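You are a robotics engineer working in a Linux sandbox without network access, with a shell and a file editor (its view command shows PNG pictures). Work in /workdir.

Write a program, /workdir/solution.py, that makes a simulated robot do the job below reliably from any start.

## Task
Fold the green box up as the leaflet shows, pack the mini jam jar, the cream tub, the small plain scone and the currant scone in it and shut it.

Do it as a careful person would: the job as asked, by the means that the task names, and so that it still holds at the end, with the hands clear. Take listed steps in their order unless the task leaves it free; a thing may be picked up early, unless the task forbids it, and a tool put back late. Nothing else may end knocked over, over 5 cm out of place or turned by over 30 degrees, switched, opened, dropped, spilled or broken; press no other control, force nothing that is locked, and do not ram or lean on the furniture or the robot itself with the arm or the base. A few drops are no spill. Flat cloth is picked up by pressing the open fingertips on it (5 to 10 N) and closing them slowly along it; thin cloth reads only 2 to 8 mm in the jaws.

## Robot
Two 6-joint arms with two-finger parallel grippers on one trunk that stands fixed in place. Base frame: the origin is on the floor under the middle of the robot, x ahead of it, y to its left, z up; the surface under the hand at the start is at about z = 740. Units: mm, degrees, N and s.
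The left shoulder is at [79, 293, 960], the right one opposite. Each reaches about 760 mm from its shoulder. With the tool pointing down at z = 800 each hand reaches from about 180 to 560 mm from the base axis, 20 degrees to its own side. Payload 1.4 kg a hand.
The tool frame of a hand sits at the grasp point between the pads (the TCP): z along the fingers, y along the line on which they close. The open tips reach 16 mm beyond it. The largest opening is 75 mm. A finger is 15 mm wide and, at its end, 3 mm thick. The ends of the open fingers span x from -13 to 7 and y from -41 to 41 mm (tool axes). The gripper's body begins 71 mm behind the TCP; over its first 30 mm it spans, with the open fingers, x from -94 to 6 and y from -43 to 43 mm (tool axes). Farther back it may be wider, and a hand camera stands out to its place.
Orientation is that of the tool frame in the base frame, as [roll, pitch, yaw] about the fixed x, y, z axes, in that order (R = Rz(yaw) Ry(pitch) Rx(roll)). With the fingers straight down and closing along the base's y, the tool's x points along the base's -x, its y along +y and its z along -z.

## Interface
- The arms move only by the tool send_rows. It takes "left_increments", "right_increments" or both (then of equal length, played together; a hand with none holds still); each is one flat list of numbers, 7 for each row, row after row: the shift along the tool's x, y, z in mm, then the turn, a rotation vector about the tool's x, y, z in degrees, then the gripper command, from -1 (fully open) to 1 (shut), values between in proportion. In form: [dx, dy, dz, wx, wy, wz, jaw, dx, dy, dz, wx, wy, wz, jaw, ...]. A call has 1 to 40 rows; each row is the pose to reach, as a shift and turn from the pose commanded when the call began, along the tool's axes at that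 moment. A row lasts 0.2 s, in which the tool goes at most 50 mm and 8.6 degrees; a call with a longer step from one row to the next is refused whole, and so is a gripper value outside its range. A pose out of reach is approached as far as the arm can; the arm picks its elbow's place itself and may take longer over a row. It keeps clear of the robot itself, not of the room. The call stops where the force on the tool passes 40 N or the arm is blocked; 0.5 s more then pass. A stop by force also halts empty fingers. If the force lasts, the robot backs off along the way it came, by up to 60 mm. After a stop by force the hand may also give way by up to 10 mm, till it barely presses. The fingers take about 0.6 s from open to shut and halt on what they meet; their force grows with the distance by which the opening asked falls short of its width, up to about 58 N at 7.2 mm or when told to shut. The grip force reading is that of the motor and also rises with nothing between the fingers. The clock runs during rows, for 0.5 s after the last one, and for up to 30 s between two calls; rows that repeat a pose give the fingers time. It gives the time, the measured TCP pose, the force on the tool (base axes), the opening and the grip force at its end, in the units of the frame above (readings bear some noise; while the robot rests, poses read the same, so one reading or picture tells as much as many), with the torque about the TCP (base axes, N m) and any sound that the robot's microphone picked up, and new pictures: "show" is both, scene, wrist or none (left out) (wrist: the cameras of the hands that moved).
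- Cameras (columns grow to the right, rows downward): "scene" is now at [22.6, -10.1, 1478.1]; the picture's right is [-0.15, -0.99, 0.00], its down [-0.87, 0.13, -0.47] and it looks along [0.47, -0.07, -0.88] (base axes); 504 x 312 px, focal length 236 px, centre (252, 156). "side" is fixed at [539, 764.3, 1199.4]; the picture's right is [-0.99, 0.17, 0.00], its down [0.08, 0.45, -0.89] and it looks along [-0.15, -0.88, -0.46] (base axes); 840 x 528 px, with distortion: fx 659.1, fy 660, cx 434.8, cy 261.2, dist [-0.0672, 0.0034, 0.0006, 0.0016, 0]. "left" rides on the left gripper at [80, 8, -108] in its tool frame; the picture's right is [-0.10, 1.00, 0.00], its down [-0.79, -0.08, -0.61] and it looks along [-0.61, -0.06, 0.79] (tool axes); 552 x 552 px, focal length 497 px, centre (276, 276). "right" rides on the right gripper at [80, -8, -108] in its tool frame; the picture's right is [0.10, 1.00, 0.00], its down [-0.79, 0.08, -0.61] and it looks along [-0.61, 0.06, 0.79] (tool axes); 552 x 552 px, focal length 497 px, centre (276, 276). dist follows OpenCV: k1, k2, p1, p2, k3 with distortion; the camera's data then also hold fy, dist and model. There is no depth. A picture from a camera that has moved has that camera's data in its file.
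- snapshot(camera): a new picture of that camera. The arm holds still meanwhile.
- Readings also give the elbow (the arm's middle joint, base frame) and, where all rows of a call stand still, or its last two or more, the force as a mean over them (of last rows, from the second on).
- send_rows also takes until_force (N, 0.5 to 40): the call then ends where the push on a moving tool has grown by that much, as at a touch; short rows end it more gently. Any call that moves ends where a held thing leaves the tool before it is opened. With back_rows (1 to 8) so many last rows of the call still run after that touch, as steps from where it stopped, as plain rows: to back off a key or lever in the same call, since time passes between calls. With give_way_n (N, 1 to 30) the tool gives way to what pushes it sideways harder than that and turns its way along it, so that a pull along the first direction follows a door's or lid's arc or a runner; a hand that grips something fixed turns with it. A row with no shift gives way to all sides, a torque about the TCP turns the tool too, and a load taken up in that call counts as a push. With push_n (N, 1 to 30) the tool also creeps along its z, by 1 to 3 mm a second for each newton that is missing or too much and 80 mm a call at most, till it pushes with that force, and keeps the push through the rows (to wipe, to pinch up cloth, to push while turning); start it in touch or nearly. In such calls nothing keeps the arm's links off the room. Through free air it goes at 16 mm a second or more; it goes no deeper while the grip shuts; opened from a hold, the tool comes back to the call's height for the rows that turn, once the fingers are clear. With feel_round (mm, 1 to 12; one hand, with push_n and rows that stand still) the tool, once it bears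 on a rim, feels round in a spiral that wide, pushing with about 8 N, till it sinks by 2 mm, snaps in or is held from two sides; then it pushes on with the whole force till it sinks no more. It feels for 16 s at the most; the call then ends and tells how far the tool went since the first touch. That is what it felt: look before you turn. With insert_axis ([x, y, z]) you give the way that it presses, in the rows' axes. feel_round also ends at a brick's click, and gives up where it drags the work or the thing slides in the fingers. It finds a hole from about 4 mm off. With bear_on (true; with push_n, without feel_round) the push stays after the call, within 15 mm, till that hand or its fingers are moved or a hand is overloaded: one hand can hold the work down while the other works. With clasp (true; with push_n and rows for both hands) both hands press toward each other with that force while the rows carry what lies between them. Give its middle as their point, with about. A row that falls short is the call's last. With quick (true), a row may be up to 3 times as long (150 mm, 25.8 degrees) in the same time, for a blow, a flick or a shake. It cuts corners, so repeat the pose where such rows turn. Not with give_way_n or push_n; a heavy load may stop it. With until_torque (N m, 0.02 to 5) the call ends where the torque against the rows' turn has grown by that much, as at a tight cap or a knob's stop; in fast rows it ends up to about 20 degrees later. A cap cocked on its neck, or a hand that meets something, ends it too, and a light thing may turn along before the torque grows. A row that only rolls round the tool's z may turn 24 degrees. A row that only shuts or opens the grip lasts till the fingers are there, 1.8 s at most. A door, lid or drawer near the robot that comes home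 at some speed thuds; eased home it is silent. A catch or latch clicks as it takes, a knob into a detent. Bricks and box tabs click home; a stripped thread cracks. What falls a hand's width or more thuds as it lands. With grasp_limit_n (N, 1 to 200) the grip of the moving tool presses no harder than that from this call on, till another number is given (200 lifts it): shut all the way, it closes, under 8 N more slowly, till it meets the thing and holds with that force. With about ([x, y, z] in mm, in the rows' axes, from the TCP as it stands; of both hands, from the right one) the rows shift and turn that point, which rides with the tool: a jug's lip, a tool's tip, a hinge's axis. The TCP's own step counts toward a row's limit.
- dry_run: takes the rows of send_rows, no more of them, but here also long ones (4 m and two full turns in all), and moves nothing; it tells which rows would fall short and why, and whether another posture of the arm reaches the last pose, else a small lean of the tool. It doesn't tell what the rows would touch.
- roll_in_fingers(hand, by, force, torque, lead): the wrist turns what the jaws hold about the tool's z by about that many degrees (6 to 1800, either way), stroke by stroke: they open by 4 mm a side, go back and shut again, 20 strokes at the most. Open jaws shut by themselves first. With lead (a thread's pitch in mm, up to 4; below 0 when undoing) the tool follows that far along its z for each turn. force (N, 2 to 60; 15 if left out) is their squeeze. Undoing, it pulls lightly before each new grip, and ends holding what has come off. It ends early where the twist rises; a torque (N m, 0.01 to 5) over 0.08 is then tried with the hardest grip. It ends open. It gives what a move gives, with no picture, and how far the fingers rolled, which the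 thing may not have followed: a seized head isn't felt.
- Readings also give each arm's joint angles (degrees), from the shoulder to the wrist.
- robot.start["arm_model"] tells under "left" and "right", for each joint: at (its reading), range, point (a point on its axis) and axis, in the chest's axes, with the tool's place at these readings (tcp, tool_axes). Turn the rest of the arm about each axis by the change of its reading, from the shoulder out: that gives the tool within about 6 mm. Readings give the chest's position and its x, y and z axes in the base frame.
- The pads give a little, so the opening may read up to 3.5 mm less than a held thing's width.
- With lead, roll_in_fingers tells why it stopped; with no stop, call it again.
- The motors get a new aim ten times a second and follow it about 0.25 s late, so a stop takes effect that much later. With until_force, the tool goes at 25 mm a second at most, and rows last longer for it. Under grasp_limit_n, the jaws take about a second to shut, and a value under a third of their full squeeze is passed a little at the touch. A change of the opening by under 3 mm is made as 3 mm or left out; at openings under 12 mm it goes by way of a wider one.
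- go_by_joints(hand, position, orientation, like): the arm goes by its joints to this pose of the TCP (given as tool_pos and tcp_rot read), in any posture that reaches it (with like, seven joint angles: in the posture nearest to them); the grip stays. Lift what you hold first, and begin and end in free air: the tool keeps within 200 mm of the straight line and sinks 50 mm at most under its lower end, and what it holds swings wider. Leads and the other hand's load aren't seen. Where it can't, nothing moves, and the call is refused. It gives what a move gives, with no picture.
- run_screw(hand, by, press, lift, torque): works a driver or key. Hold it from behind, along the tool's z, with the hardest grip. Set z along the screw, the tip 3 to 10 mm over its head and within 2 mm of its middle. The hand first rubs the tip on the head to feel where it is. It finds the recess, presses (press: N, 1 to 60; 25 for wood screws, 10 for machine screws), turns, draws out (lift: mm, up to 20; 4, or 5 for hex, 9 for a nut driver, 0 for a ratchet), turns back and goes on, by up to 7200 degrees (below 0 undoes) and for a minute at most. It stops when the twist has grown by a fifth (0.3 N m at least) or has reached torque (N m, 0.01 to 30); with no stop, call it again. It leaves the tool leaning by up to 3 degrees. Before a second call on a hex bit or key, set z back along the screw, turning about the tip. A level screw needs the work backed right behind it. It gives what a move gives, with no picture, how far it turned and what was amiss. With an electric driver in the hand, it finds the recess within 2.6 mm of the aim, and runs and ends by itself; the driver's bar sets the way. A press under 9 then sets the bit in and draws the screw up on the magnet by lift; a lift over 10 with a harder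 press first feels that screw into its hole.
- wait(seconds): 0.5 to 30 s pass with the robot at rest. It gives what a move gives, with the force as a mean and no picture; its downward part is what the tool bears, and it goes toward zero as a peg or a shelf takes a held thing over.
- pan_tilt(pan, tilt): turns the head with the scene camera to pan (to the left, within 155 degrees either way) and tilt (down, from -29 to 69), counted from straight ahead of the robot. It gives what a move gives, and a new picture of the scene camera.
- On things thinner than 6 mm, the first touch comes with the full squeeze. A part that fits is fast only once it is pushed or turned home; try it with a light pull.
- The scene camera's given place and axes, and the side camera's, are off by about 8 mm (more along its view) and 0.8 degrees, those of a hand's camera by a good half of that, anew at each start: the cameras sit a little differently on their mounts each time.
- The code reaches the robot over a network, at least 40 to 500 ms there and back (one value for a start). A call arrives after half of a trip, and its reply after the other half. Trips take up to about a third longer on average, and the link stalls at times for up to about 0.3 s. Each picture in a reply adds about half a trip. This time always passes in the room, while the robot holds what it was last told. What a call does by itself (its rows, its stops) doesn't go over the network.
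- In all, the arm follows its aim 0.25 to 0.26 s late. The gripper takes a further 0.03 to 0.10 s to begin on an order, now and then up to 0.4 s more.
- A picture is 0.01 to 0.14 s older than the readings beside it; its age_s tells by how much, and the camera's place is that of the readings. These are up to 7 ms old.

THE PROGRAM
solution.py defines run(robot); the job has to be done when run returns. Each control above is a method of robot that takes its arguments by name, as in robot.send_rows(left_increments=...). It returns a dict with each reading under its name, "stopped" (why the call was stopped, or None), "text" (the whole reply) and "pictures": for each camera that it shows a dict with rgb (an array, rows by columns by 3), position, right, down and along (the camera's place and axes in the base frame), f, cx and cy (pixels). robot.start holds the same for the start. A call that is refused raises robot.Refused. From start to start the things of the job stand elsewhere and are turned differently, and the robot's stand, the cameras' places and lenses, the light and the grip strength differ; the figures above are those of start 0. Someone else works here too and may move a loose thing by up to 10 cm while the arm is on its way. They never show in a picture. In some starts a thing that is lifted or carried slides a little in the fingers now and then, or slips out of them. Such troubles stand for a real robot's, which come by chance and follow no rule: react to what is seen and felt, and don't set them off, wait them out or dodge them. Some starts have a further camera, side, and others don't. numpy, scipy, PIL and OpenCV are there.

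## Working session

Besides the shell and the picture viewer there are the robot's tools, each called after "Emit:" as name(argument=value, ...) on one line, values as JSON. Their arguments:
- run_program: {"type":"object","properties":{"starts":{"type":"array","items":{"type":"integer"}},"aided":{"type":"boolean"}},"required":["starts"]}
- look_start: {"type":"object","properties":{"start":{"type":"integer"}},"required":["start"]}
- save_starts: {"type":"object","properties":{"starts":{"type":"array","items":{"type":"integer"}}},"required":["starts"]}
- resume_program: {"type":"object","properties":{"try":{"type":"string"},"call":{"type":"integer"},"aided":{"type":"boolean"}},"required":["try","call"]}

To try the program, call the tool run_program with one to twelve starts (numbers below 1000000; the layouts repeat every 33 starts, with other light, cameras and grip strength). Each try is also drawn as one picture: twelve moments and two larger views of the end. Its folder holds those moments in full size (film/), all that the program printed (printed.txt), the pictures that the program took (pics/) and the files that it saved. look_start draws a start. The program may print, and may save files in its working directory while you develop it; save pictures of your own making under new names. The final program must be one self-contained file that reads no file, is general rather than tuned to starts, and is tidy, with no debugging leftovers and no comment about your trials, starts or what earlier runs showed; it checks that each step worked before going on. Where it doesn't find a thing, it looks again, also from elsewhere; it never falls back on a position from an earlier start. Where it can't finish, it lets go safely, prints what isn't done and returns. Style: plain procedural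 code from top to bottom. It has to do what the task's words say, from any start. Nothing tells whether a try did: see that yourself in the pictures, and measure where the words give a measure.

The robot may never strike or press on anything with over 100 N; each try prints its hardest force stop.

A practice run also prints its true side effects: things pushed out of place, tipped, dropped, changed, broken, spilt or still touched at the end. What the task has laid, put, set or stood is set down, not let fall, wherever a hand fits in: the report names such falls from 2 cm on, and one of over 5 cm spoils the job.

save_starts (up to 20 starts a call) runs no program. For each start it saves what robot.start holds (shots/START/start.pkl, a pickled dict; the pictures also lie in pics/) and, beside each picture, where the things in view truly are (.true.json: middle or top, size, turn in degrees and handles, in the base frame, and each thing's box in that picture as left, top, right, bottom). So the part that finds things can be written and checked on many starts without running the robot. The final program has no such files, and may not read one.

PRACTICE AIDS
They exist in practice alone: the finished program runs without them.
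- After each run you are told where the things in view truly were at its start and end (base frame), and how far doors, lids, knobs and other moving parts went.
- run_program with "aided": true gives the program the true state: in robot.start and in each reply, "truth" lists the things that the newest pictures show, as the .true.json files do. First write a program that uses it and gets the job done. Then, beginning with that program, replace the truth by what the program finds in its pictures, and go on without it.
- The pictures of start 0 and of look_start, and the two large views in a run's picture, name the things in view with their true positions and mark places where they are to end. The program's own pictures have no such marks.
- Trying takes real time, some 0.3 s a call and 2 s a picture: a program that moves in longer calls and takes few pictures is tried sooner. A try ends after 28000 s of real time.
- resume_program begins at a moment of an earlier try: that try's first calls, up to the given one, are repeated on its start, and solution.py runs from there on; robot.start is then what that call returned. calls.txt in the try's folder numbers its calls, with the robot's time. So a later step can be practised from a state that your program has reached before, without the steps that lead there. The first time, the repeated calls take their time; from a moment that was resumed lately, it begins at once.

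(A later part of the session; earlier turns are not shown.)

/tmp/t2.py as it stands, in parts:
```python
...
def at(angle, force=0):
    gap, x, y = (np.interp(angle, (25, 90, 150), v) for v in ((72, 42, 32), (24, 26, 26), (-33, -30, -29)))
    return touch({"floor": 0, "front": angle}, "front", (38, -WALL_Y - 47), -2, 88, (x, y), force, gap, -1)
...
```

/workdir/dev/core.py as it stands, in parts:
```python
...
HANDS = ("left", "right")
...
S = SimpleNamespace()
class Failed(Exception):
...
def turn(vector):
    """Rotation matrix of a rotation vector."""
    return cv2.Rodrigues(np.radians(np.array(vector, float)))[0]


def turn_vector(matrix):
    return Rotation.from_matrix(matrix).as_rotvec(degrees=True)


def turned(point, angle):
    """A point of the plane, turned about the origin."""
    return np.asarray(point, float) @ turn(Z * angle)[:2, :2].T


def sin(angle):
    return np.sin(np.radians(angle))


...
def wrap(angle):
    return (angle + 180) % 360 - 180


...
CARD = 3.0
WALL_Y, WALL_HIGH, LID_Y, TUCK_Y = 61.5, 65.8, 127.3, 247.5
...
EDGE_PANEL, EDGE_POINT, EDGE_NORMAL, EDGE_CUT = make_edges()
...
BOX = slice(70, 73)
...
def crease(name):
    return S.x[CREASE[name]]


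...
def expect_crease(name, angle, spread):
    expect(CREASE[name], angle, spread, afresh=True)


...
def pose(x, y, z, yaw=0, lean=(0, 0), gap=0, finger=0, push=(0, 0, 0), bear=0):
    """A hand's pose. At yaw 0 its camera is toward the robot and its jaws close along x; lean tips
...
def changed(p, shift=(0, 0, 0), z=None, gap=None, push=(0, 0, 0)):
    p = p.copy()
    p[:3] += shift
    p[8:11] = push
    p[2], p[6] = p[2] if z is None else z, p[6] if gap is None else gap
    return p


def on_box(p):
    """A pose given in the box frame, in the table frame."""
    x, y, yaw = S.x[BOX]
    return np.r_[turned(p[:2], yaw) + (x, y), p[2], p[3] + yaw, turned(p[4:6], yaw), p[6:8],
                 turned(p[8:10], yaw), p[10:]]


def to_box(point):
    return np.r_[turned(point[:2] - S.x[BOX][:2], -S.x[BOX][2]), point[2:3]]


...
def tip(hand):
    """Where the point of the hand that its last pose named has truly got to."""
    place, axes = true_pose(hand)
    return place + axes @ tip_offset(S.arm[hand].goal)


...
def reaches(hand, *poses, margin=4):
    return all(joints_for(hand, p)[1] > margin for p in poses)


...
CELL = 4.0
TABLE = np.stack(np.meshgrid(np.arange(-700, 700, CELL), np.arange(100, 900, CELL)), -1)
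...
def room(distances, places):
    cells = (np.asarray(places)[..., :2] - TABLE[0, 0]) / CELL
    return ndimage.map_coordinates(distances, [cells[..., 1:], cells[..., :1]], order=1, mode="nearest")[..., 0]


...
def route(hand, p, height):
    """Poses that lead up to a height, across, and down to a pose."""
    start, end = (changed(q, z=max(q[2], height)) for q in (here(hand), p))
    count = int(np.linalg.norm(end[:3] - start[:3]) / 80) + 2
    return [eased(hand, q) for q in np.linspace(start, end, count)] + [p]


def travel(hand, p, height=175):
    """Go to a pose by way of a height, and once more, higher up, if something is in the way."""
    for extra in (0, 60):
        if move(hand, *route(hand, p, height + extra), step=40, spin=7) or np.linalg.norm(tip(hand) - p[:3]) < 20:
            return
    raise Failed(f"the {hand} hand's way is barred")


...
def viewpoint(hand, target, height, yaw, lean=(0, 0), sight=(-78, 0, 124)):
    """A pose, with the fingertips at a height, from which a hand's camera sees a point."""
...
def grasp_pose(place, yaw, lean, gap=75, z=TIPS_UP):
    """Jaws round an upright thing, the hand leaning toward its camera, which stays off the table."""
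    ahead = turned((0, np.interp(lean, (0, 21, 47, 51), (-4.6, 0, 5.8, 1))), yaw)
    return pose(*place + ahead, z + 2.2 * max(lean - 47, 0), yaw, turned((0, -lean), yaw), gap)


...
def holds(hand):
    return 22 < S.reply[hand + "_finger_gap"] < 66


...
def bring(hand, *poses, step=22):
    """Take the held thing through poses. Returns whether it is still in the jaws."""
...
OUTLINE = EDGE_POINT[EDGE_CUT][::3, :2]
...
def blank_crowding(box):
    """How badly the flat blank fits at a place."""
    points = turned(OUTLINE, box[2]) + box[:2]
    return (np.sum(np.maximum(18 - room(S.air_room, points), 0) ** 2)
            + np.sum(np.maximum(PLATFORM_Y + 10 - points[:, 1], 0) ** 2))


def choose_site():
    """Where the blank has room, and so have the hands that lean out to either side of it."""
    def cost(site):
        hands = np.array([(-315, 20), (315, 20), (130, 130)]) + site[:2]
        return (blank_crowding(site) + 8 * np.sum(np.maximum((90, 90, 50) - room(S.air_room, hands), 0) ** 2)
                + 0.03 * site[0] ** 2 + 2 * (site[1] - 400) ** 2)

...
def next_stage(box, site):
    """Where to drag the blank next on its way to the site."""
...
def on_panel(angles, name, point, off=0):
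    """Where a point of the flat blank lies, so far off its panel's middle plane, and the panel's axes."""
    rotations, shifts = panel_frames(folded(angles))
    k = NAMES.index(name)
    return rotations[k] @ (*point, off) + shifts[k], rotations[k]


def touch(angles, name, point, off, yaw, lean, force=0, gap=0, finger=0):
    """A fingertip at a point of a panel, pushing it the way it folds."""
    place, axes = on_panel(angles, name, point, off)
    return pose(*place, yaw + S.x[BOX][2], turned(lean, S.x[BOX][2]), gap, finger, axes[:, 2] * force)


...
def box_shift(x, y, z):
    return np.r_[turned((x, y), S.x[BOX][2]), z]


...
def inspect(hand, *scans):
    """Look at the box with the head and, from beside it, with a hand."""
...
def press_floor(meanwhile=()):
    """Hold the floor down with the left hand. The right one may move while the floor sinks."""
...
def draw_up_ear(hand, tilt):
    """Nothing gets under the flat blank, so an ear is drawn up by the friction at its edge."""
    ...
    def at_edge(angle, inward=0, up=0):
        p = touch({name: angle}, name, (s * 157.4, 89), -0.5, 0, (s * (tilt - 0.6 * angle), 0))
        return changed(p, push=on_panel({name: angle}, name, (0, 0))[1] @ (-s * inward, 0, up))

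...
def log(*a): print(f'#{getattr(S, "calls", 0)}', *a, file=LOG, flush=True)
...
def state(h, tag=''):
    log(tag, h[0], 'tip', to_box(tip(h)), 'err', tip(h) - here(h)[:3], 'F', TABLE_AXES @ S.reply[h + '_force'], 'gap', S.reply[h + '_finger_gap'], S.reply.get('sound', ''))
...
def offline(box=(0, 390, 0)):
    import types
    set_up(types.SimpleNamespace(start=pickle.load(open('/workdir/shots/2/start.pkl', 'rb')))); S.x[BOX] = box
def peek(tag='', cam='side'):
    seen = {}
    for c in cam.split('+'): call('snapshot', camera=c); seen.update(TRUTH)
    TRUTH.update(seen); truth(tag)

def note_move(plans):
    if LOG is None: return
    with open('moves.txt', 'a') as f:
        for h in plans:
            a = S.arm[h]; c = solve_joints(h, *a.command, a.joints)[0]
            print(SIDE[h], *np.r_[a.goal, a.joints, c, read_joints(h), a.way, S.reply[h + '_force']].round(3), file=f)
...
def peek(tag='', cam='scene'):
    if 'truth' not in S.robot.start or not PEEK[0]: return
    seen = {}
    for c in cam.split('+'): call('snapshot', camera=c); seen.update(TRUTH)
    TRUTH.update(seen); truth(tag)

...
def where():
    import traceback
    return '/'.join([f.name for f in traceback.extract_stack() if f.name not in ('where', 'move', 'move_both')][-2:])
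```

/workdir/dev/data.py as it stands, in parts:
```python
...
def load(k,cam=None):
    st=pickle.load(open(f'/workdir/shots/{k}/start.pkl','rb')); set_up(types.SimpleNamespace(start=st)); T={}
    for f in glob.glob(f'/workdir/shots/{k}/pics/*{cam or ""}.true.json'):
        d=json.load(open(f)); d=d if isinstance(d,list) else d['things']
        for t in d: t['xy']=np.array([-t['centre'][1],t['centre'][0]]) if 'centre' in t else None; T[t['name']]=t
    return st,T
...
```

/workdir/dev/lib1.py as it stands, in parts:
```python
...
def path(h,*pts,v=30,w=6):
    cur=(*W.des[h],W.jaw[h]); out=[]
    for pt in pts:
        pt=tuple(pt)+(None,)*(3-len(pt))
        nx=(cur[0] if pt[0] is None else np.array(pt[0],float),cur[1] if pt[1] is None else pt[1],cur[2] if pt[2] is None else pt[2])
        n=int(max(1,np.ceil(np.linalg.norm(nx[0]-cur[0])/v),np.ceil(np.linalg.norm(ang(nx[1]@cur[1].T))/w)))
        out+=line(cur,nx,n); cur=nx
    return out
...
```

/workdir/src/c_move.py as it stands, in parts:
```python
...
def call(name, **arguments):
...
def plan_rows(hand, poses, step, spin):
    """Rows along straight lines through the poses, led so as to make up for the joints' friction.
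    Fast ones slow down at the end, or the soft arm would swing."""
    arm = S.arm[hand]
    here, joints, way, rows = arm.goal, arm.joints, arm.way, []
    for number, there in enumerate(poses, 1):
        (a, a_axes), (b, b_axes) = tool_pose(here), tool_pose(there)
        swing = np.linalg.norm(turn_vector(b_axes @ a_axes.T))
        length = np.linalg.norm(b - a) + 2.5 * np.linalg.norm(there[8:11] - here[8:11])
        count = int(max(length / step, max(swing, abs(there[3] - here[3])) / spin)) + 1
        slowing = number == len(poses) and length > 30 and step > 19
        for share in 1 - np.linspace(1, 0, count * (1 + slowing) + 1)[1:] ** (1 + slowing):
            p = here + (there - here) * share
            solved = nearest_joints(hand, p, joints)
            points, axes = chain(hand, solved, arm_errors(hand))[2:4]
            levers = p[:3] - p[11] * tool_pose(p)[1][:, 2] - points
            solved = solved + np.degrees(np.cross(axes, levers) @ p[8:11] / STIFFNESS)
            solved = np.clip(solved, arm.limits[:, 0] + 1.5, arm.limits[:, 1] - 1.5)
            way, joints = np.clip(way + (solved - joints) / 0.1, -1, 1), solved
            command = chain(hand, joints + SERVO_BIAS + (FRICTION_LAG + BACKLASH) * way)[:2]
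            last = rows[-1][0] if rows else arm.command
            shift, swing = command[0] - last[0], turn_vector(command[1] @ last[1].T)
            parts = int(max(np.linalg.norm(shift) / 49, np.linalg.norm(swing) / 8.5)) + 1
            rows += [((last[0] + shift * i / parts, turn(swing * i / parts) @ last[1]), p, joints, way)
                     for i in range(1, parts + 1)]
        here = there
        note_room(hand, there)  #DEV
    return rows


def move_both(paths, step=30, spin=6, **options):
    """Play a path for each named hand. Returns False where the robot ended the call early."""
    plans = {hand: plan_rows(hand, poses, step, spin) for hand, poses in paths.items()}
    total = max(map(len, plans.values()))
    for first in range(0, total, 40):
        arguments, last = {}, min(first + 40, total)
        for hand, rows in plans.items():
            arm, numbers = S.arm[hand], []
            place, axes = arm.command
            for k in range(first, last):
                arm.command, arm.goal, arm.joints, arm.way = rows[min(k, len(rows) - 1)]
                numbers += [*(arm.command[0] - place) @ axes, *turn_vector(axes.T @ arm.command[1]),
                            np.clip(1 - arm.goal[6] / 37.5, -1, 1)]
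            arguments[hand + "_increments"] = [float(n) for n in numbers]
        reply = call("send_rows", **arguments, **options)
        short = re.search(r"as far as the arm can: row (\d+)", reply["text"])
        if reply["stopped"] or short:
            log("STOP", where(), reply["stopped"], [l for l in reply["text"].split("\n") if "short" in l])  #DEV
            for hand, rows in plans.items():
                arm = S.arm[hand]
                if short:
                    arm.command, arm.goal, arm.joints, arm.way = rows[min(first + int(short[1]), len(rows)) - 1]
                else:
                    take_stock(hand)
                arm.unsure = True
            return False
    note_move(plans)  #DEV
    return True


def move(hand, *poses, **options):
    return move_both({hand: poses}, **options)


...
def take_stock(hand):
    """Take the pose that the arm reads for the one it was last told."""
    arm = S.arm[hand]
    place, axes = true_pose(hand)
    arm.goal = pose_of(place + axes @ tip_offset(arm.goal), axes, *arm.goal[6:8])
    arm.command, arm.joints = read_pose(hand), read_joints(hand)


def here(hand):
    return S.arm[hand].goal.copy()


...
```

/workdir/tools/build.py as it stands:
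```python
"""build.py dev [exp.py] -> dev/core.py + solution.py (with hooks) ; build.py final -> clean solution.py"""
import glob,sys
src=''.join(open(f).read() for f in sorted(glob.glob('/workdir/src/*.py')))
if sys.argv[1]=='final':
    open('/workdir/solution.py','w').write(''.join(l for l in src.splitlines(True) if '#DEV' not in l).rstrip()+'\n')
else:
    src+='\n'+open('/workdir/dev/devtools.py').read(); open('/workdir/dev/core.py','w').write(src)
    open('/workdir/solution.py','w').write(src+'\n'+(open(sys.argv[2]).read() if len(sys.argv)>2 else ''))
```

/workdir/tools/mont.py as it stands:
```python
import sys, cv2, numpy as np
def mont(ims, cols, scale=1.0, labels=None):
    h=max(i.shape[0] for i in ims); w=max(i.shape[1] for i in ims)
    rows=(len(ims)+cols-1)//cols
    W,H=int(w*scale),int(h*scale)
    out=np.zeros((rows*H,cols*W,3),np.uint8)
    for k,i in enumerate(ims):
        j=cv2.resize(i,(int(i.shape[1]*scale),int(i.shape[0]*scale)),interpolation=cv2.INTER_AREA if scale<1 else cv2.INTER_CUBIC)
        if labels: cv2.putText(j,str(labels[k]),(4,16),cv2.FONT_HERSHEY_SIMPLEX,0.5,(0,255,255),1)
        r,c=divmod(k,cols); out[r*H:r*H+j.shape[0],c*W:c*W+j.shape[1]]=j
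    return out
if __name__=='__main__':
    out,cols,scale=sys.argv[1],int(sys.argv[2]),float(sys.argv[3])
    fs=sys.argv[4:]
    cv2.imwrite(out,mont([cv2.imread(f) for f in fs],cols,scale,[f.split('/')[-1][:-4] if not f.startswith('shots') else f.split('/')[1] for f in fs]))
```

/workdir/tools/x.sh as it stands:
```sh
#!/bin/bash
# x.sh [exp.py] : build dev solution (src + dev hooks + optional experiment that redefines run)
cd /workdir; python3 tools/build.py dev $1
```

```bash
cd /workdir && rm -f view/a.png; P=runs/092_start359/pics; python3 tools/mont.py view/a.png 3 1.0 $P/137_scene.png $P/152_scene.png $P/159_scene.png $P/167_scene.png $P/175_scene.png $P/183_scene.png $P/197_scene.png $P/211_scene.png $P/218_scene.png
```

```text
(no output)
```

View /workdir/view/a.png

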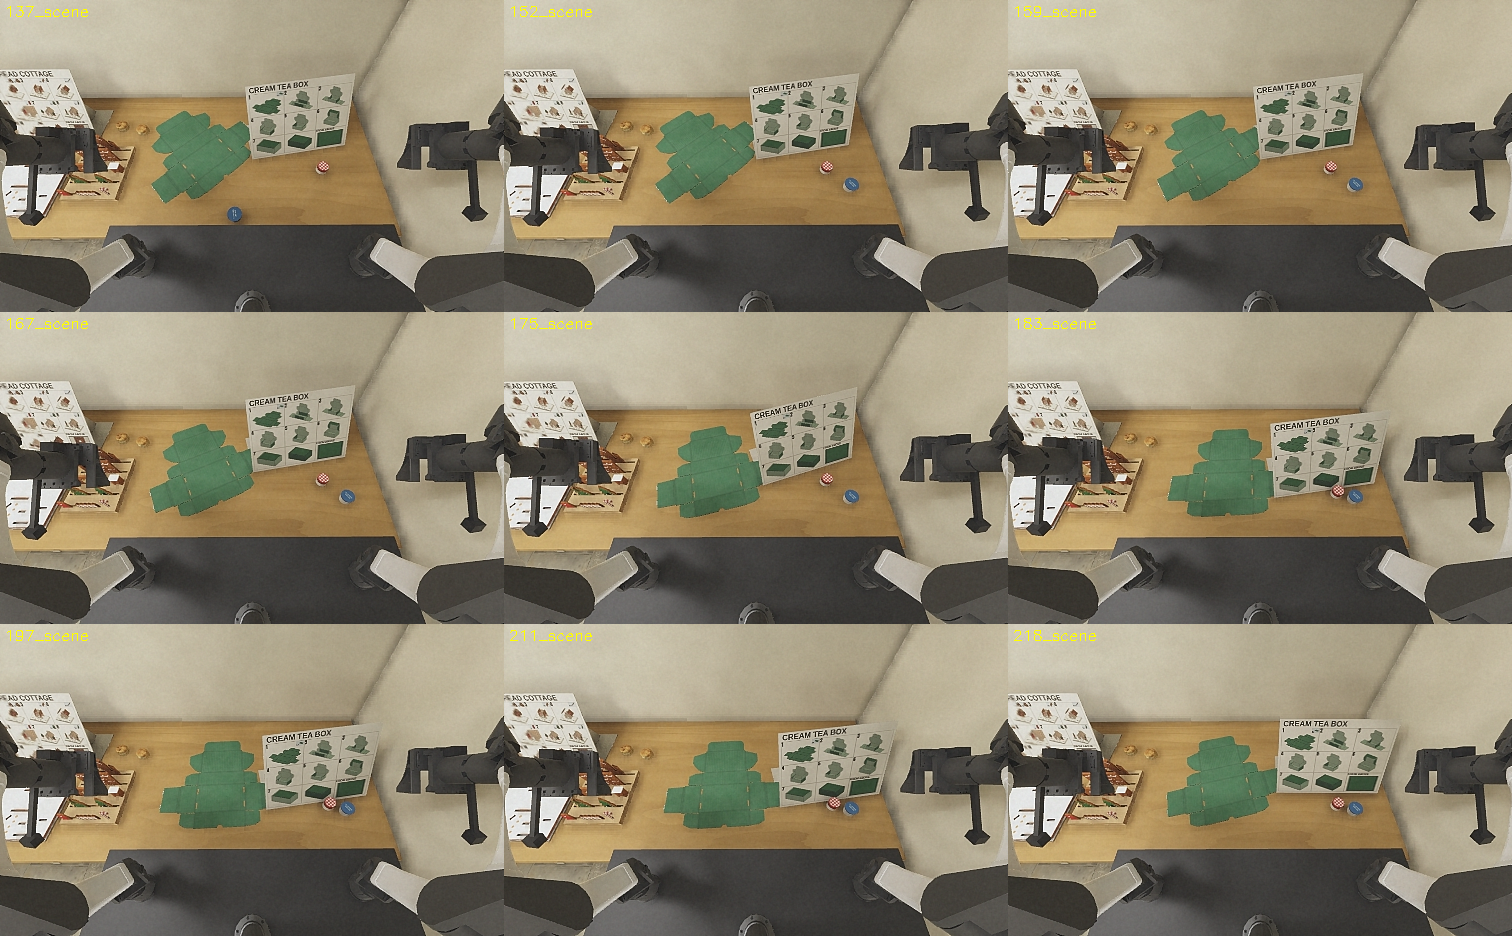

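```bash
cd /workdir && ls shots/29/pics shots/18/pics shots/20/pics shots/62/pics 2>&1 | head -50 | tr '\n' ' '; cat > /tmp/t5.py <<'EOF'
import json,glob,os,pickle
import numpy as np
L={}
for d in sorted(glob.glob('/workdir/shots/*'),key=lambda p:int(p.split('/')[-1])):
    s=int(d.split('/')[-1])
    for f in glob.glob(d+'/pics/*.true.json'):
        j=json.load(open(f)); j=j if isinstance(j,list) else j.get('things',j)
        for t in j:
            if t['name'] in('leaflet','green box','slotted biscuit stand'): L.setdefault(s%33,{})[t['name']]=t
for k in sorted(L):
    print(k,*[f"{n[:5]} ({-t['centre'][1]:.0f},{t['centre'][0]:.0f},{t.get('yaw',0)+90:.0f})"+(str(t['size']) if n=='leaflet' else '') for n,t in sorted(L[k].items())])
EOF
python3 /tmp/t5.py
```

```text
ls: cannot access 'shots/62/pics': No such file or directory shots/18/pics: 000_left.json 000_left.png 000_left.true.json 000_right.json 000_right.png 000_right.true.json 000_scene.json 000_scene.png 000_scene.true.json 000_side.json 000_side.png 000_side.true.json  shots/20/pics: 000_left.json 000_left.png 000_left.true.json 000_right.json 000_right.png 000_right.true.json 000_scene.json 000_scene.png 000_scene.true.json 000_side.json 000_side.png 000_side.true.json  shots/29/pics: 000_left.json 000_left.png 000_left.true.json 000_right.json 000_right.png 000_right.true.json 000_scene.json 000_scene.png 000_scene.true.json 000_side.json 000_side.png 000_side.true.json 0 green (-30,370,12)
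1 green (-203,499,225)
2 green (44,388,0)
3 green (-187,367,5) slott (-620,449,0)
4 green (-59,445,11) slott (-620,449,0)
5 green (45,424,-3) slott (-470,499,0)
6 green (-68,392,25)
7 green (-97,416,-22)
8 green (-12,389,26)
9 green (-68,369,3) slott (-470,399,0)
10 green (-127,408,33)
11 green (141,327,-39)
12 green (13,367,8) slott (-470,399,0)
13 green (7,320,-18)
14 green (33,405,3)
15 green (14,419,-5) slott (-570,499,0)
16 green (56,431,1) slott (-420,499,0)
17 green (-78,363,-17)
18 green (-86,407,23)
19 green (-12,438,38) slott (-570,549,0)
20 green (-128,299,1) slott (-570,399,0)
21 green (98,354,24)
22 green (-99,401,-32)
23 green (-213,444,31)
24 green (3,396,7) slott (-470,449,0)
25 green (-30,390,1)
26 green (-42,457,-6)
27 green (-23,416,9) slott (-570,499,0)
28 green (-16,444,-10)
29 green (-192,471,43)
30 green (-76,410,-33)
31 green (-54,346,30)
32 green (2,301,38)
```

```bash
cd /workdir && rm -f view/a.png; python3 - <<'EOF'
import cv2,glob,numpy as np
ims=[]
for f,box in (('shots/29/pics/000_side.png',(0,0,840,528)),):
    im=cv2.imread(f); ims.append(im)
a=cv2.imread('runs/092_start359/pics/137_scene.png')[80:180,200:360]; b=cv2.imread('runs/092_start359/pics/175_scene.png')[90:190,200:360]
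r=np.vstack([cv2.resize(x,(422,264),interpolation=cv2.INTER_CUBIC) for x in (a,b)])
cv2.imwrite('view/a.png',np.hstack([ims[0],r]))
EOF
ls runs/092_start359/pics | sed -n '1,60p' | tr '\n' ' '
```

```text
000_left.json 000_left.png 000_right.json 000_right.png 000_scene.json 000_scene.png 000_side.json 000_side.png 003_scene.json 003_scene.png 004_scene.json 004_scene.png 006_left.json 006_left.png 007_left.json 007_left.png 010_left.json 010_left.png 012_left.json 012_left.png 015_left.json 015_left.png 018_left.json 018_left.png 020_scene.json 020_scene.png 024_right.json 024_right.png 026_right.json 026_right.png 029_right.json 029_right.png 031_right.json 031_right.png 034_right.json 034_right.png 038_right.json 038_right.png 041_scene.json 041_scene.png 042_scene.json 042_scene.png 043_scene.json 043_scene.png 044_scene.json 044_scene.png 047_right.json 047_right.png 049_right.json 049_right.png 052_scene.json 052_scene.png 054_right.json 054_right.png 057_right.json 057_right.png 068_scene.json 068_scene.png 071_left.json 071_left.png 
```

View /workdir/view/a.png

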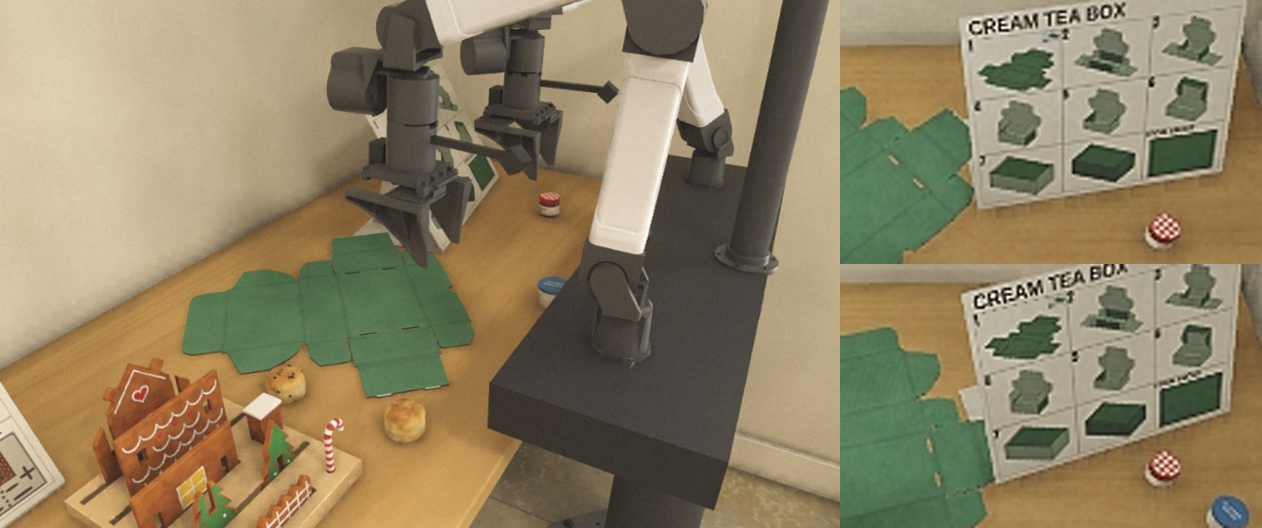

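```bash
cd /workdir
cat > dev/maps.py <<'EOF'
import sys, pickle, glob; sys.path.insert(0,'/workdir/dev')
from core import *
def load(d):
    offline(); S.__dict__.update(pickle.load(open(f'/workdir/runs/{d}/cal.pkl','rb')))
def draw(path):
    im=np.dstack([np.uint8(np.clip(S.air_room*4,0,160)+60*(S.floor_room>0))]*3); im=cv2.resize(im,None,fx=2,fy=2)
    px=lambda p: np.int32((np.asarray(p)-TABLE[0,0])/CELL*2)
    for k,b in enumerate(path):
        c=(0,160,0) if k==0 else (0,0,255) if k==len(path)-1 else (255,150,0)
        for p in px(turned(EDGE_POINT[EDGE_CUT][:,:2],b[2])+b[:2]): cv2.circle(im,p.tolist(),0,c,-1)
    for n,p in S.things.items(): cv2.circle(im,px(p).tolist(),12,(0,200,255),1)
    return im[::-1][30:]
def gap(b): return room(S.air_room, turned(OUTLINE,b[2])+b[:2]).min()
if __name__=='__main__':
    ims=[]
    for d in sys.argv[1:]:
        load(d); site=choose_site(); path=[S.x[BOX].copy()]
        while len(path)<25 and np.linalg.norm((path[-1]-site)[:2])+abs(wrap(path[-1][2]))>1: path.append(next_stage(path[-1],site))
        print(d,site,[(*b.round().astype(int).tolist(),round(gap(b))) for b in path]); ims.append(draw(path))
    ims+=[0*ims[0]]*(len(ims)%2)
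    cv2.imwrite('/workdir/view/a.png',np.vstack([np.hstack(ims[i:i+2]) for i in range(0,len(ims),2)]))
EOF
rm -f view/a.png; python3 dev/maps.py 092_start359 089_start1 092_start353 092_start333
```

```text
092_start359 [-130.  395.    0.] [(-195, 479, 43, 11), (-193, 461, 29, 0), (-172, 408, 14, 0), (-130, 395, 0, 0)]
089_start1 [-75. 400.   0.] [(-201, 501, -135, 55), (-187, 490, -120, 50), (-173, 479, -105, 85), (-159, 467, -90, 66), (-145, 456, -75, 30), (-131, 445, -60, 13), (-117, 404, -45, 10), (-103, 392, -30, 11), (-89, 386, -15, 11), (-75, 400, 0, 12)]
092_start353 [-35. 400.   0.] [(-220, 439, 31, 98), (-174, 429, 23, 128), (-128, 419, 16, 102), (-81, 410, 8, 72), (-35, 400, 0, 16)]
092_start333 [-60. 400.   0.] [(-187, 366, 4, 104), (-145, 378, 3, 80), (-102, 389, 1, 47), (-60, 400, 0, 17)]
```

View /workdir/view/a.png

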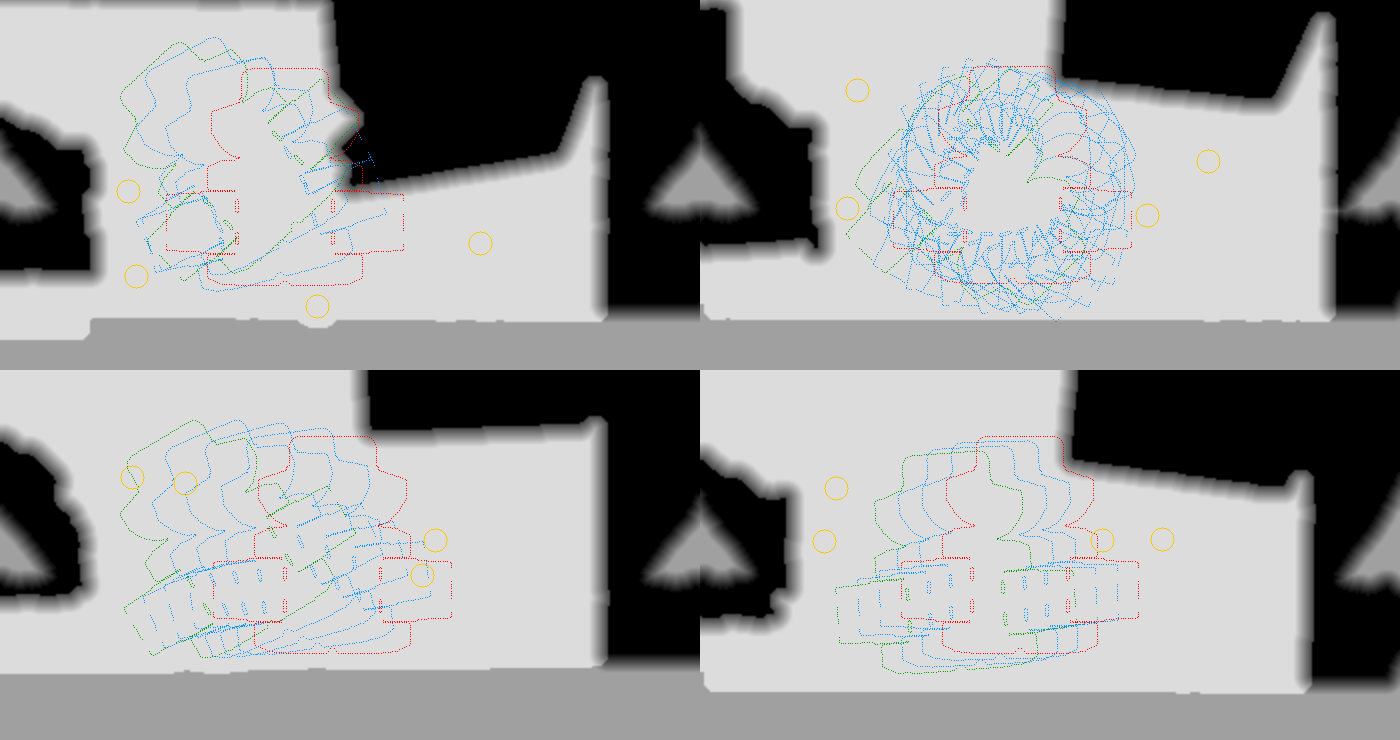

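```bash
cd /workdir && cat > /tmp/p.py <<'EOF'
import sys; sys.path.insert(0,'tools'); from sub import sub
sub('c','''            rows += [((last[0] + shift * i / parts, turn(swing * i / parts) @ last[1]), p, joints, way)
''','''            rows += [((last[0] + shift * i / parts, turn(swing * i / parts) @ last[1]), p, joints, way, number)
''')
sub('c','''    for number, there in enumerate(poses, 1):''','''    for number, there in enumerate(poses):''')
sub('c','''slowing = number == len(poses) and''','''slowing = number == len(poses) - 1 and''')
a=open('src/c_move.py').read()
i,j=a.index('def move_both('),a.index('def move(hand')
a=a[:i]+'''def move_both(paths, step=30, spin=6, again=True, **options):
    """Play a path for each named hand. If a bump stops the robot, go on once more, slowly.
    Returns whether the paths were played to their ends."""
    plans = {hand: plan_rows(hand, poses, step, spin) for hand, poses in paths.items()}
    total = max(map(len, plans.values()))
    for first in range(0, total, 40):
        arguments = {}
        for hand, rows in plans.items():
            arm, numbers = S.arm[hand], []
            place, axes = arm.command
            for k in range(first, min(first + 40, total)):
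                arm.command, arm.goal, arm.joints, arm.way, _ = rows[min(k, len(rows) - 1)]
                numbers += [*(arm.command[0] - place) @ axes, *turn_vector(axes.T @ arm.command[1]),
                            np.clip(1 - arm.goal[6] / 37.5, -1, 1)]
            arguments[hand + "_increments"] = [float(n) for n in numbers]
        reply = call("send_rows", **arguments, **options)
        early = re.search(r"(stopped in|as far as the arm can:) row (\\d+)", reply["text"])
        if early or reply["stopped"]:
            log("STOP", where(), reply["stopped"], [l for l in reply["text"].split("\\n") if "short" in l])  #DEV
            rest_of = {}
            for hand, rows in plans.items():
                arm, row = S.arm[hand], rows[min(first + int(early[2]) if early else total, len(rows)) - 1]
                arm.command, arm.goal, arm.joints, arm.way, number = row
                arm.unsure, rest_of[hand] = True, paths[hand][number:]
            if reply["stopped"]:
                recover(plans if again else HANDS)
            return bool(reply["stopped"]) and again and move_both(rest_of, step / 2, spin, False, **options)
    note_move(plans)  #DEV
    return True


def recover(moving):
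    """A stop makes both arms forget what they were told. A hand that held still takes up its push again."""
    goals = {hand: here(hand) for hand in HANDS}
    for hand in HANDS:
        take_stock(hand)
        S.arm[hand].unsure = True
    for hand, p in goals.items():
        if hand not in moving and p[8:11].any():
            move(hand, p, step=8, again=False)


'''+a[j:]
open('src/c_move.py','w').write(a)
EOF
python3 /tmp/p.py; grep -n "again" src/*.py | head
```

```text
src/b_model.py:87:# The floor's "crease" is its tilt against the table: the blank can rock back on its lid.
src/c_move.py:151:def move_both(paths, step=30, spin=6, again=True, **options):
src/c_move.py:176:                recover(plans if again else HANDS)
src/c_move.py:177:            return bool(reply["stopped"]) and again and move_both(rest_of, step / 2, spin, False, **options)
src/c_move.py:183:    """A stop makes both arms forget what they were told. A hand that held still takes up its push again."""
src/c_move.py:190:            move(hand, p, step=8, again=False)
src/c_move.py:205:    """Go through poses against a load, adding to their push what it takes to get there."""
src/d_see.py:204:    """Find where a hand's camera sits from its open fingertips, seen against the green card."""
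src/h_shut.py:204:    """Raise the lid again with a finger under the tuck flap's edge."""
```

```bash
cd /workdir && cat > /tmp/p.py <<'EOF'
import sys; sys.path.insert(0,'tools'); from sub import sub
sub('c','recover(plans if again else HANDS)','recover(plans)')
sub('f','''        if move(hand, *route(hand, p, height + extra), step=40, spin=7) or np.linalg.norm(tip(hand) - p[:3]) < 20:
            return
''','''        went = move(hand, *route(hand, p, height + extra), step=40, spin=7, again=False)
        if went or np.linalg.norm(tip(hand) - p[:3]) < 20:
            return
''')
sub('f','''175) for hand in hands}, step=40, spin=7)''','''175) for hand in hands}, step=40, spin=7, again=False)''')
sub('f','''    poses = [changed(p, gap=0) for p in poses]
    if holds(hand) and not move(hand, *poses, step=step, spin=5):
        call("wait", seconds=1)
        if holds(hand):
            move(hand, poses[-1], step=step, spin=5)
    return holds(hand)
''','''    if holds(hand):
        move(hand, *[changed(p, gap=0) for p in poses], step=step, spin=5)
    return holds(hand)
''')
sub('f','''    arrived = bring(hand, *poses[:-1], changed(poses[-1], -Z), step=12)
''','''    bring(hand, *poses[:-1], changed(poses[-1], 12 * Z), step=12)
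    arrived = bring(hand, changed(poses[-1], -Z), step=4)
''')
sub('f','''        view = viewpoint(hand, np.r_[S.things[name], 30], 150, yaw, sight=(-45, 0, 124))
        travel(hand, view)
''','''        view = viewpoint(hand, np.r_[S.things[name], 30], 150, yaw, sight=(-45, 0, 124))
        travel(hand, grasp_pose(S.things[name], yaw, lean, z=62) if view is None else view)
''')
# front wall
sub('g','''    p = on_box(pose(-25, 30, 3, 0, (-15, 8), 70))
    travel("left", changed(p, z=10 + 32 * sin(crease("floor"))), 120)
    move_both({"left": [p], "right": meanwhile} if meanwhile else {"left": [p]}, step=5)
    move("left", changed(p, push=-25 * Z), step=8)
''','''    p = on_box(pose(-20, 18, 3, 0, (-17, 10), 70))
    if np.linalg.norm(tip("left") - p[:3]) > 14:
        travel("left", changed(p, z=10 + 44 * sin(crease("floor"))), 120)
        move_both({"left": [p], "right": meanwhile} if meanwhile else {"left": [p]}, step=5)
        move("left", changed(p, push=-22 * Z), step=8)
        state("left", "floor")  #DEV
''')
sub('g','''    press_floor()
    inspect("right")
    for tilt in (14, 12, 16, 13, 15, 11, 17, 14):
        draw_up_ear("right", tilt)
''','''    press_floor()
    inspect("right")
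    for tilt in (14, 12, 16, 13, 15, 11, 17, 14):
        press_floor()
        draw_up_ear("right", tilt)
''')
sub('g','''        peek("over", "scene")  #DEV
''','''        peek("over", "scene")  #DEV
        farthest = tip("right")
''')
sub('g','''        if crease("front") > 72:
            return
''','''        _, y, z = to_box(farthest)
        stays = min(0.6 * (np.degrees(np.arctan2(z - CARD, -WALL_Y - y)) - 13), crease("front"))
        log("stays", stays)  #DEV
        if stays > 77:
            return
        expect_crease("front", stays, 4)
''')
sub('g','changed(at(0, off=0), 3 * Z)','changed(at(0, off=0), 6.5 * Z)')
sub('g','changed(under, box_shift(s * 36, 0, 10))','changed(under, box_shift(s * 36, 0, 5))')
sub('g','''        move(hand, under, step=20)
''','''        move(hand, under, step=14)
''')
# ear: lean toward the robot where the reach asks for it
sub('g','''    def at_edge(angle, inward=0, up=0):
        p = touch({name: angle}, name, (s * 157.4, 89), -0.5, 0, (s * (tilt - 0.6 * angle), 0))
        return changed(p, push=on_panel({name: angle}, name, (0, 0))[1] @ (-s * inward, 0, up))

''','''    def at_edge(angle, inward=0, up=0):
        p = touch({name: angle}, name, (s * 157.4, 89), -0.5, 0, (s * (tilt - 0.6 * angle), -pitch))
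        return changed(p, 0.08 * pitch * Z, push=on_panel({name: angle}, name, (0, 0))[1] @ (-s * inward, 0, up))

    for pitch in range(0, 25, 4):
        if reaches(hand, at_edge(35), margin=8):
            break
    log("pitch", pitch)  #DEV
''')
# blank's way
sub('f','''def blank_crowding(box):
    """How badly the flat blank fits at a place."""
    points = turned(OUTLINE, box[2]) + box[:2]
    return (np.sum(np.maximum(18 - room(S.air_room, points), 0) ** 2)
''','''def blank_crowding(box, margin=18):
    """How badly the flat blank fits at a place."""
    points = turned(OUTLINE, box[2]) + box[:2]
    return (np.sum(np.maximum(margin - room(S.air_room, points), 0) ** 2)
''')
sub('f','''    shifts = [np.array([x, y, 0]) for x in range(-40, 41, 10) for y in range(-40, 41, 10)]
    return box + way / stages + min(shifts, key=lambda d: blank_crowding(box + way / stages + d) + d @ d)
''','''    def cost(shift):
        return shift @ shift + sum(blank_crowding(box + (way / stages + shift) * share, 32)
                                   for share in (0.5, 1, (1, 1, 0.5)))

    return box + way / stages + min((np.array([x, y, 0]) for x in range(-48, 49, 12) for y in range(-48, 49, 12)), key=cost)
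''')
EOF
python3 /tmp/p.py; tools/x.sh; rm -f view/a.png; time python3 dev/maps.py 092_start359 089_start1 092_start353 092_start333 092_start347 089_start11; cat dev/sim.py | head -80
```

```text
092_start359 [-130.  395.    0.] [(-195, 479, 43, 11), (-221, 499, 29, 0), (-239, 416, 19, 13), (-232, 370, 10, 13), (-181, 358, 5, 35), (-180, 365, 2, 28), (-130, 395, 0, 0)]
089_start1 [-75. 400.   0.] [(-201, 501, -135, 55), (-187, 490, -120, 50), (-173, 479, -105, 85), (-159, 467, -90, 66), (-145, 456, -75, 30), (-131, 433, -60, 24), (-117, 389, -45, 25), (-103, 368, -30, 31), (-101, 372, -15, 27), (-75, 400, 0, 12)]
092_start353 [-35. 400.   0.] [(-220, 439, 31, 98), (-174, 429, 23, 128), (-128, 419, 16, 102), (-81, 410, 8, 72), (-35, 400, 0, 16)]
092_start333 [-60. 400.   0.] [(-187, 366, 4, 104), (-145, 378, 3, 80), (-102, 389, 1, 47), (-60, 400, 0, 17)]
092_start347 [-60. 400.   0.] [(-75, 358, -17, 15), (-79, 355, -9, 21), (-60, 400, 0, 17)]
089_start11 [ 30. 400.   0.] [(140, 332, -39, 14), (67, 343, -26, 19), (37, 359, -13, 48), (30, 400, 0, 55)]
"""kinematic stand-in: sim.py [ready|all] layouts... ; oracle vision, checks clearances of every row"""
import sys; sys.path.insert(0,'/workdir/dev')
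import pickle,types,traceback,os,time
os.environ['OMP_NUM_THREADS']=os.environ['OPENBLAS_NUM_THREADS']='1'
import numpy as np, core as C, world
from core import *
L=pickle.load(open('/workdir/dev/layouts.pkl','rb'))
EYE=np.array([10,22,738.]); W=types.SimpleNamespace(); VERB=os.environ.get('V')
SKIP={'where','bend','plan_rows','move','move_both','<dictcomp>','<listcomp>','<genexpr>','plan','flag','check','nearest_joints','note_bend','<lambda>'}
def where():
    f=[f.name for f in traceback.extract_stack() if f.name not in SKIP]; return '/'.join(f[-2:])
def flag(kind,v,extra=''):
    k=(kind,where())
    if k not in W.flags or v<W.flags[k][0]: W.flags[k]=(round(v),extra)
def call(name,**kw):
    S.calls+=1; W.rows+=len(kw.get('left_increments',kw.get('right_increments',[])))//7
    for h in HANDS:
        g=S.arm[h].goal[6]
        if g<1:
            near=[n for n,p in W.things.items() if np.linalg.norm(p-S.arm[h].goal[:2])<20 and S.arm[h].goal[2]<25]
            if near and W.gap[h]>50: W.held[h]=near[0]
        else: W.held[h]=None
        if W.held[h]: W.things[W.held[h]]=S.arm[h].goal[:2].copy()
        W.gap[h]=g; S.reply[h+'_finger_gap']=45 if W.held[h] else max(g,2)
    S.reply['heard']='click'
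    return dict(stopped=None,text='',pictures={'scene':None})
_plan=C.plan_rows
def plan(hand,poses,step,spin):
    rows=_plan(hand,poses,step,spin); o=OTHER[hand]; so=body_spheres(o,S.arm[o].joints,S.arm[o].goal[6]); w=where()
    both=w.endswith(('rest','drag')); cloud=panel_cloud(S.x)[::3] if w.endswith(('travel','rest','bring')) and crease('back')>5 else None
    for r in rows[::2]+rows[-1:]:
        p=r[1]; sp=body_spheres(hand,r[2],45 if W.held[hand] else p[6]); at=p[:6].round().tolist()
        if W.held[hand]: sp=np.r_[[[*p[:2],p[2]+9,24]],sp]
        v=platform_room(sp)
        if v<8: flag('platform',v,at)
        v=clear_arms(sp,so)
        if v<10 and not both: flag('arms',v,at)
        for n,(lo,hi) in W.boxes.items():
            v=(np.linalg.norm(np.maximum(np.maximum(lo-sp[:,:3],sp[:,:3]-hi),0),axis=1)-sp[:,3]).min()
            if v<(15 if n=='wall' else 6): flag(n.split()[0],v,(n,at))
        for n,q in W.things.items():
            if n==W.held[hand] or np.linalg.norm(q-p[:2])<30 and ('pick' in w or 'set_' in w or 'pack_next' in w): continue
            v=(np.hypot(np.maximum(np.linalg.norm(sp[:,:2]-q,axis=1)-25,0),np.maximum(sp[:,2]-42,0))-sp[:,3]).min()
            if v<3 and n not in S.packed: flag('thing',v,(n,q.round().tolist(),at))
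        if cloud is not None and np.linalg.norm(p[:3]-poses[-1][:3])>25 and np.linalg.norm(p[:3]-S.arm[hand].goal[:3])>25:
            v=(np.linalg.norm(sp[:-7,None,:3]-cloud,axis=2)-sp[:-7,3:]).min()
            if v<3: flag('card',v,(to_box(p[:3]).round().tolist()))
    return rows
def bend(h,p,miss):
    b=np.linalg.norm(miss[3:6])/0.3
    if b>2 and not where().endswith(('travel','rest')) or b>25: flag('bend',-b,(h,p[:6].round().tolist()))
def plan_view(shot,places,z):
    w=world.wood(W.stand,EYE,places); return types.SimpleNamespace(wood=w,seen=np.ones_like(w),card=np.zeros_like(w))
def take(*a,**k): return types.SimpleNamespace(eye=EYE)
def locate_blank(): C.rest(); W.box[2]=wrap(W.box[2]); S.x[BOX]=W.box; return take()
def find_things(names): C.rest(); S.things.update({n:W.things[n]+W.rng.normal(0,3,2) for n in names})
_drag=C.drag
def drag(goal):
    _drag(goal); new=W.box+(goal-S.x[BOX])*W.rng.uniform(0.7,1.2)+W.rng.normal(0,1,3)*(3,3,1); W.drags+=1
    for t in np.linspace(0,1,5):
        b=W.box+(new-W.box)*t; pts=turned(OUTLINE,b[2])+b[:2]
        for n,q in W.things.items():
            v=np.linalg.norm(pts-q,axis=1).min()-25
            if v<3: flag('blank-thing',v,n)
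        for n,(lo,hi) in W.boxes.items():
            v=np.linalg.norm(np.maximum(np.maximum(lo[:2]-pts,pts-hi[:2]),0),axis=1).min()
            if v<5 and t>0 and lo[2]==0: flag('blank-'+n.split()[0],v,b.round().tolist())

    W.box=new
_park=C.park
def park(name,barred): W.parks+=1; _park(name,barred)
def study(shots,scans=()):
    if crease('right back ear')==10: S.x[CREASE['right back ear']]=11
def log(*a):
    if VERB: print(*a)
    if a[0]=='site': W.site=a[1]
    if a[0]=='pair' and np.linalg.norm((a[1][0]-a[1][1])[:2])<230: flag('pair',np.linalg.norm((a[1][0]-a[1][1])[:2]),(W.box.round(),a[1]))
C.__dict__.update(call=call,plan_rows=plan,note_bend=bend,plan_view=plan_view,take=take,locate_blank=locate_blank,find_things=find_things,drag=drag,park=park,study=study,log=log,
    look=lambda *c:True,spot_closely=lambda h,n,*a:W.things[n].copy(),tip=lambda h:S.arm[h].goal[:3],state=lambda *a:0,peek=lambda *a:0,save=lambda n:0,note_move=lambda p:0,note_room=lambda *a:0,compare=lambda *a:0,
    filled=lambda slot:(C.rest(),True)[1],note_failure=lambda:0)
real	0m0.790s
user	0m0.916s
sys	0m0.044s
```

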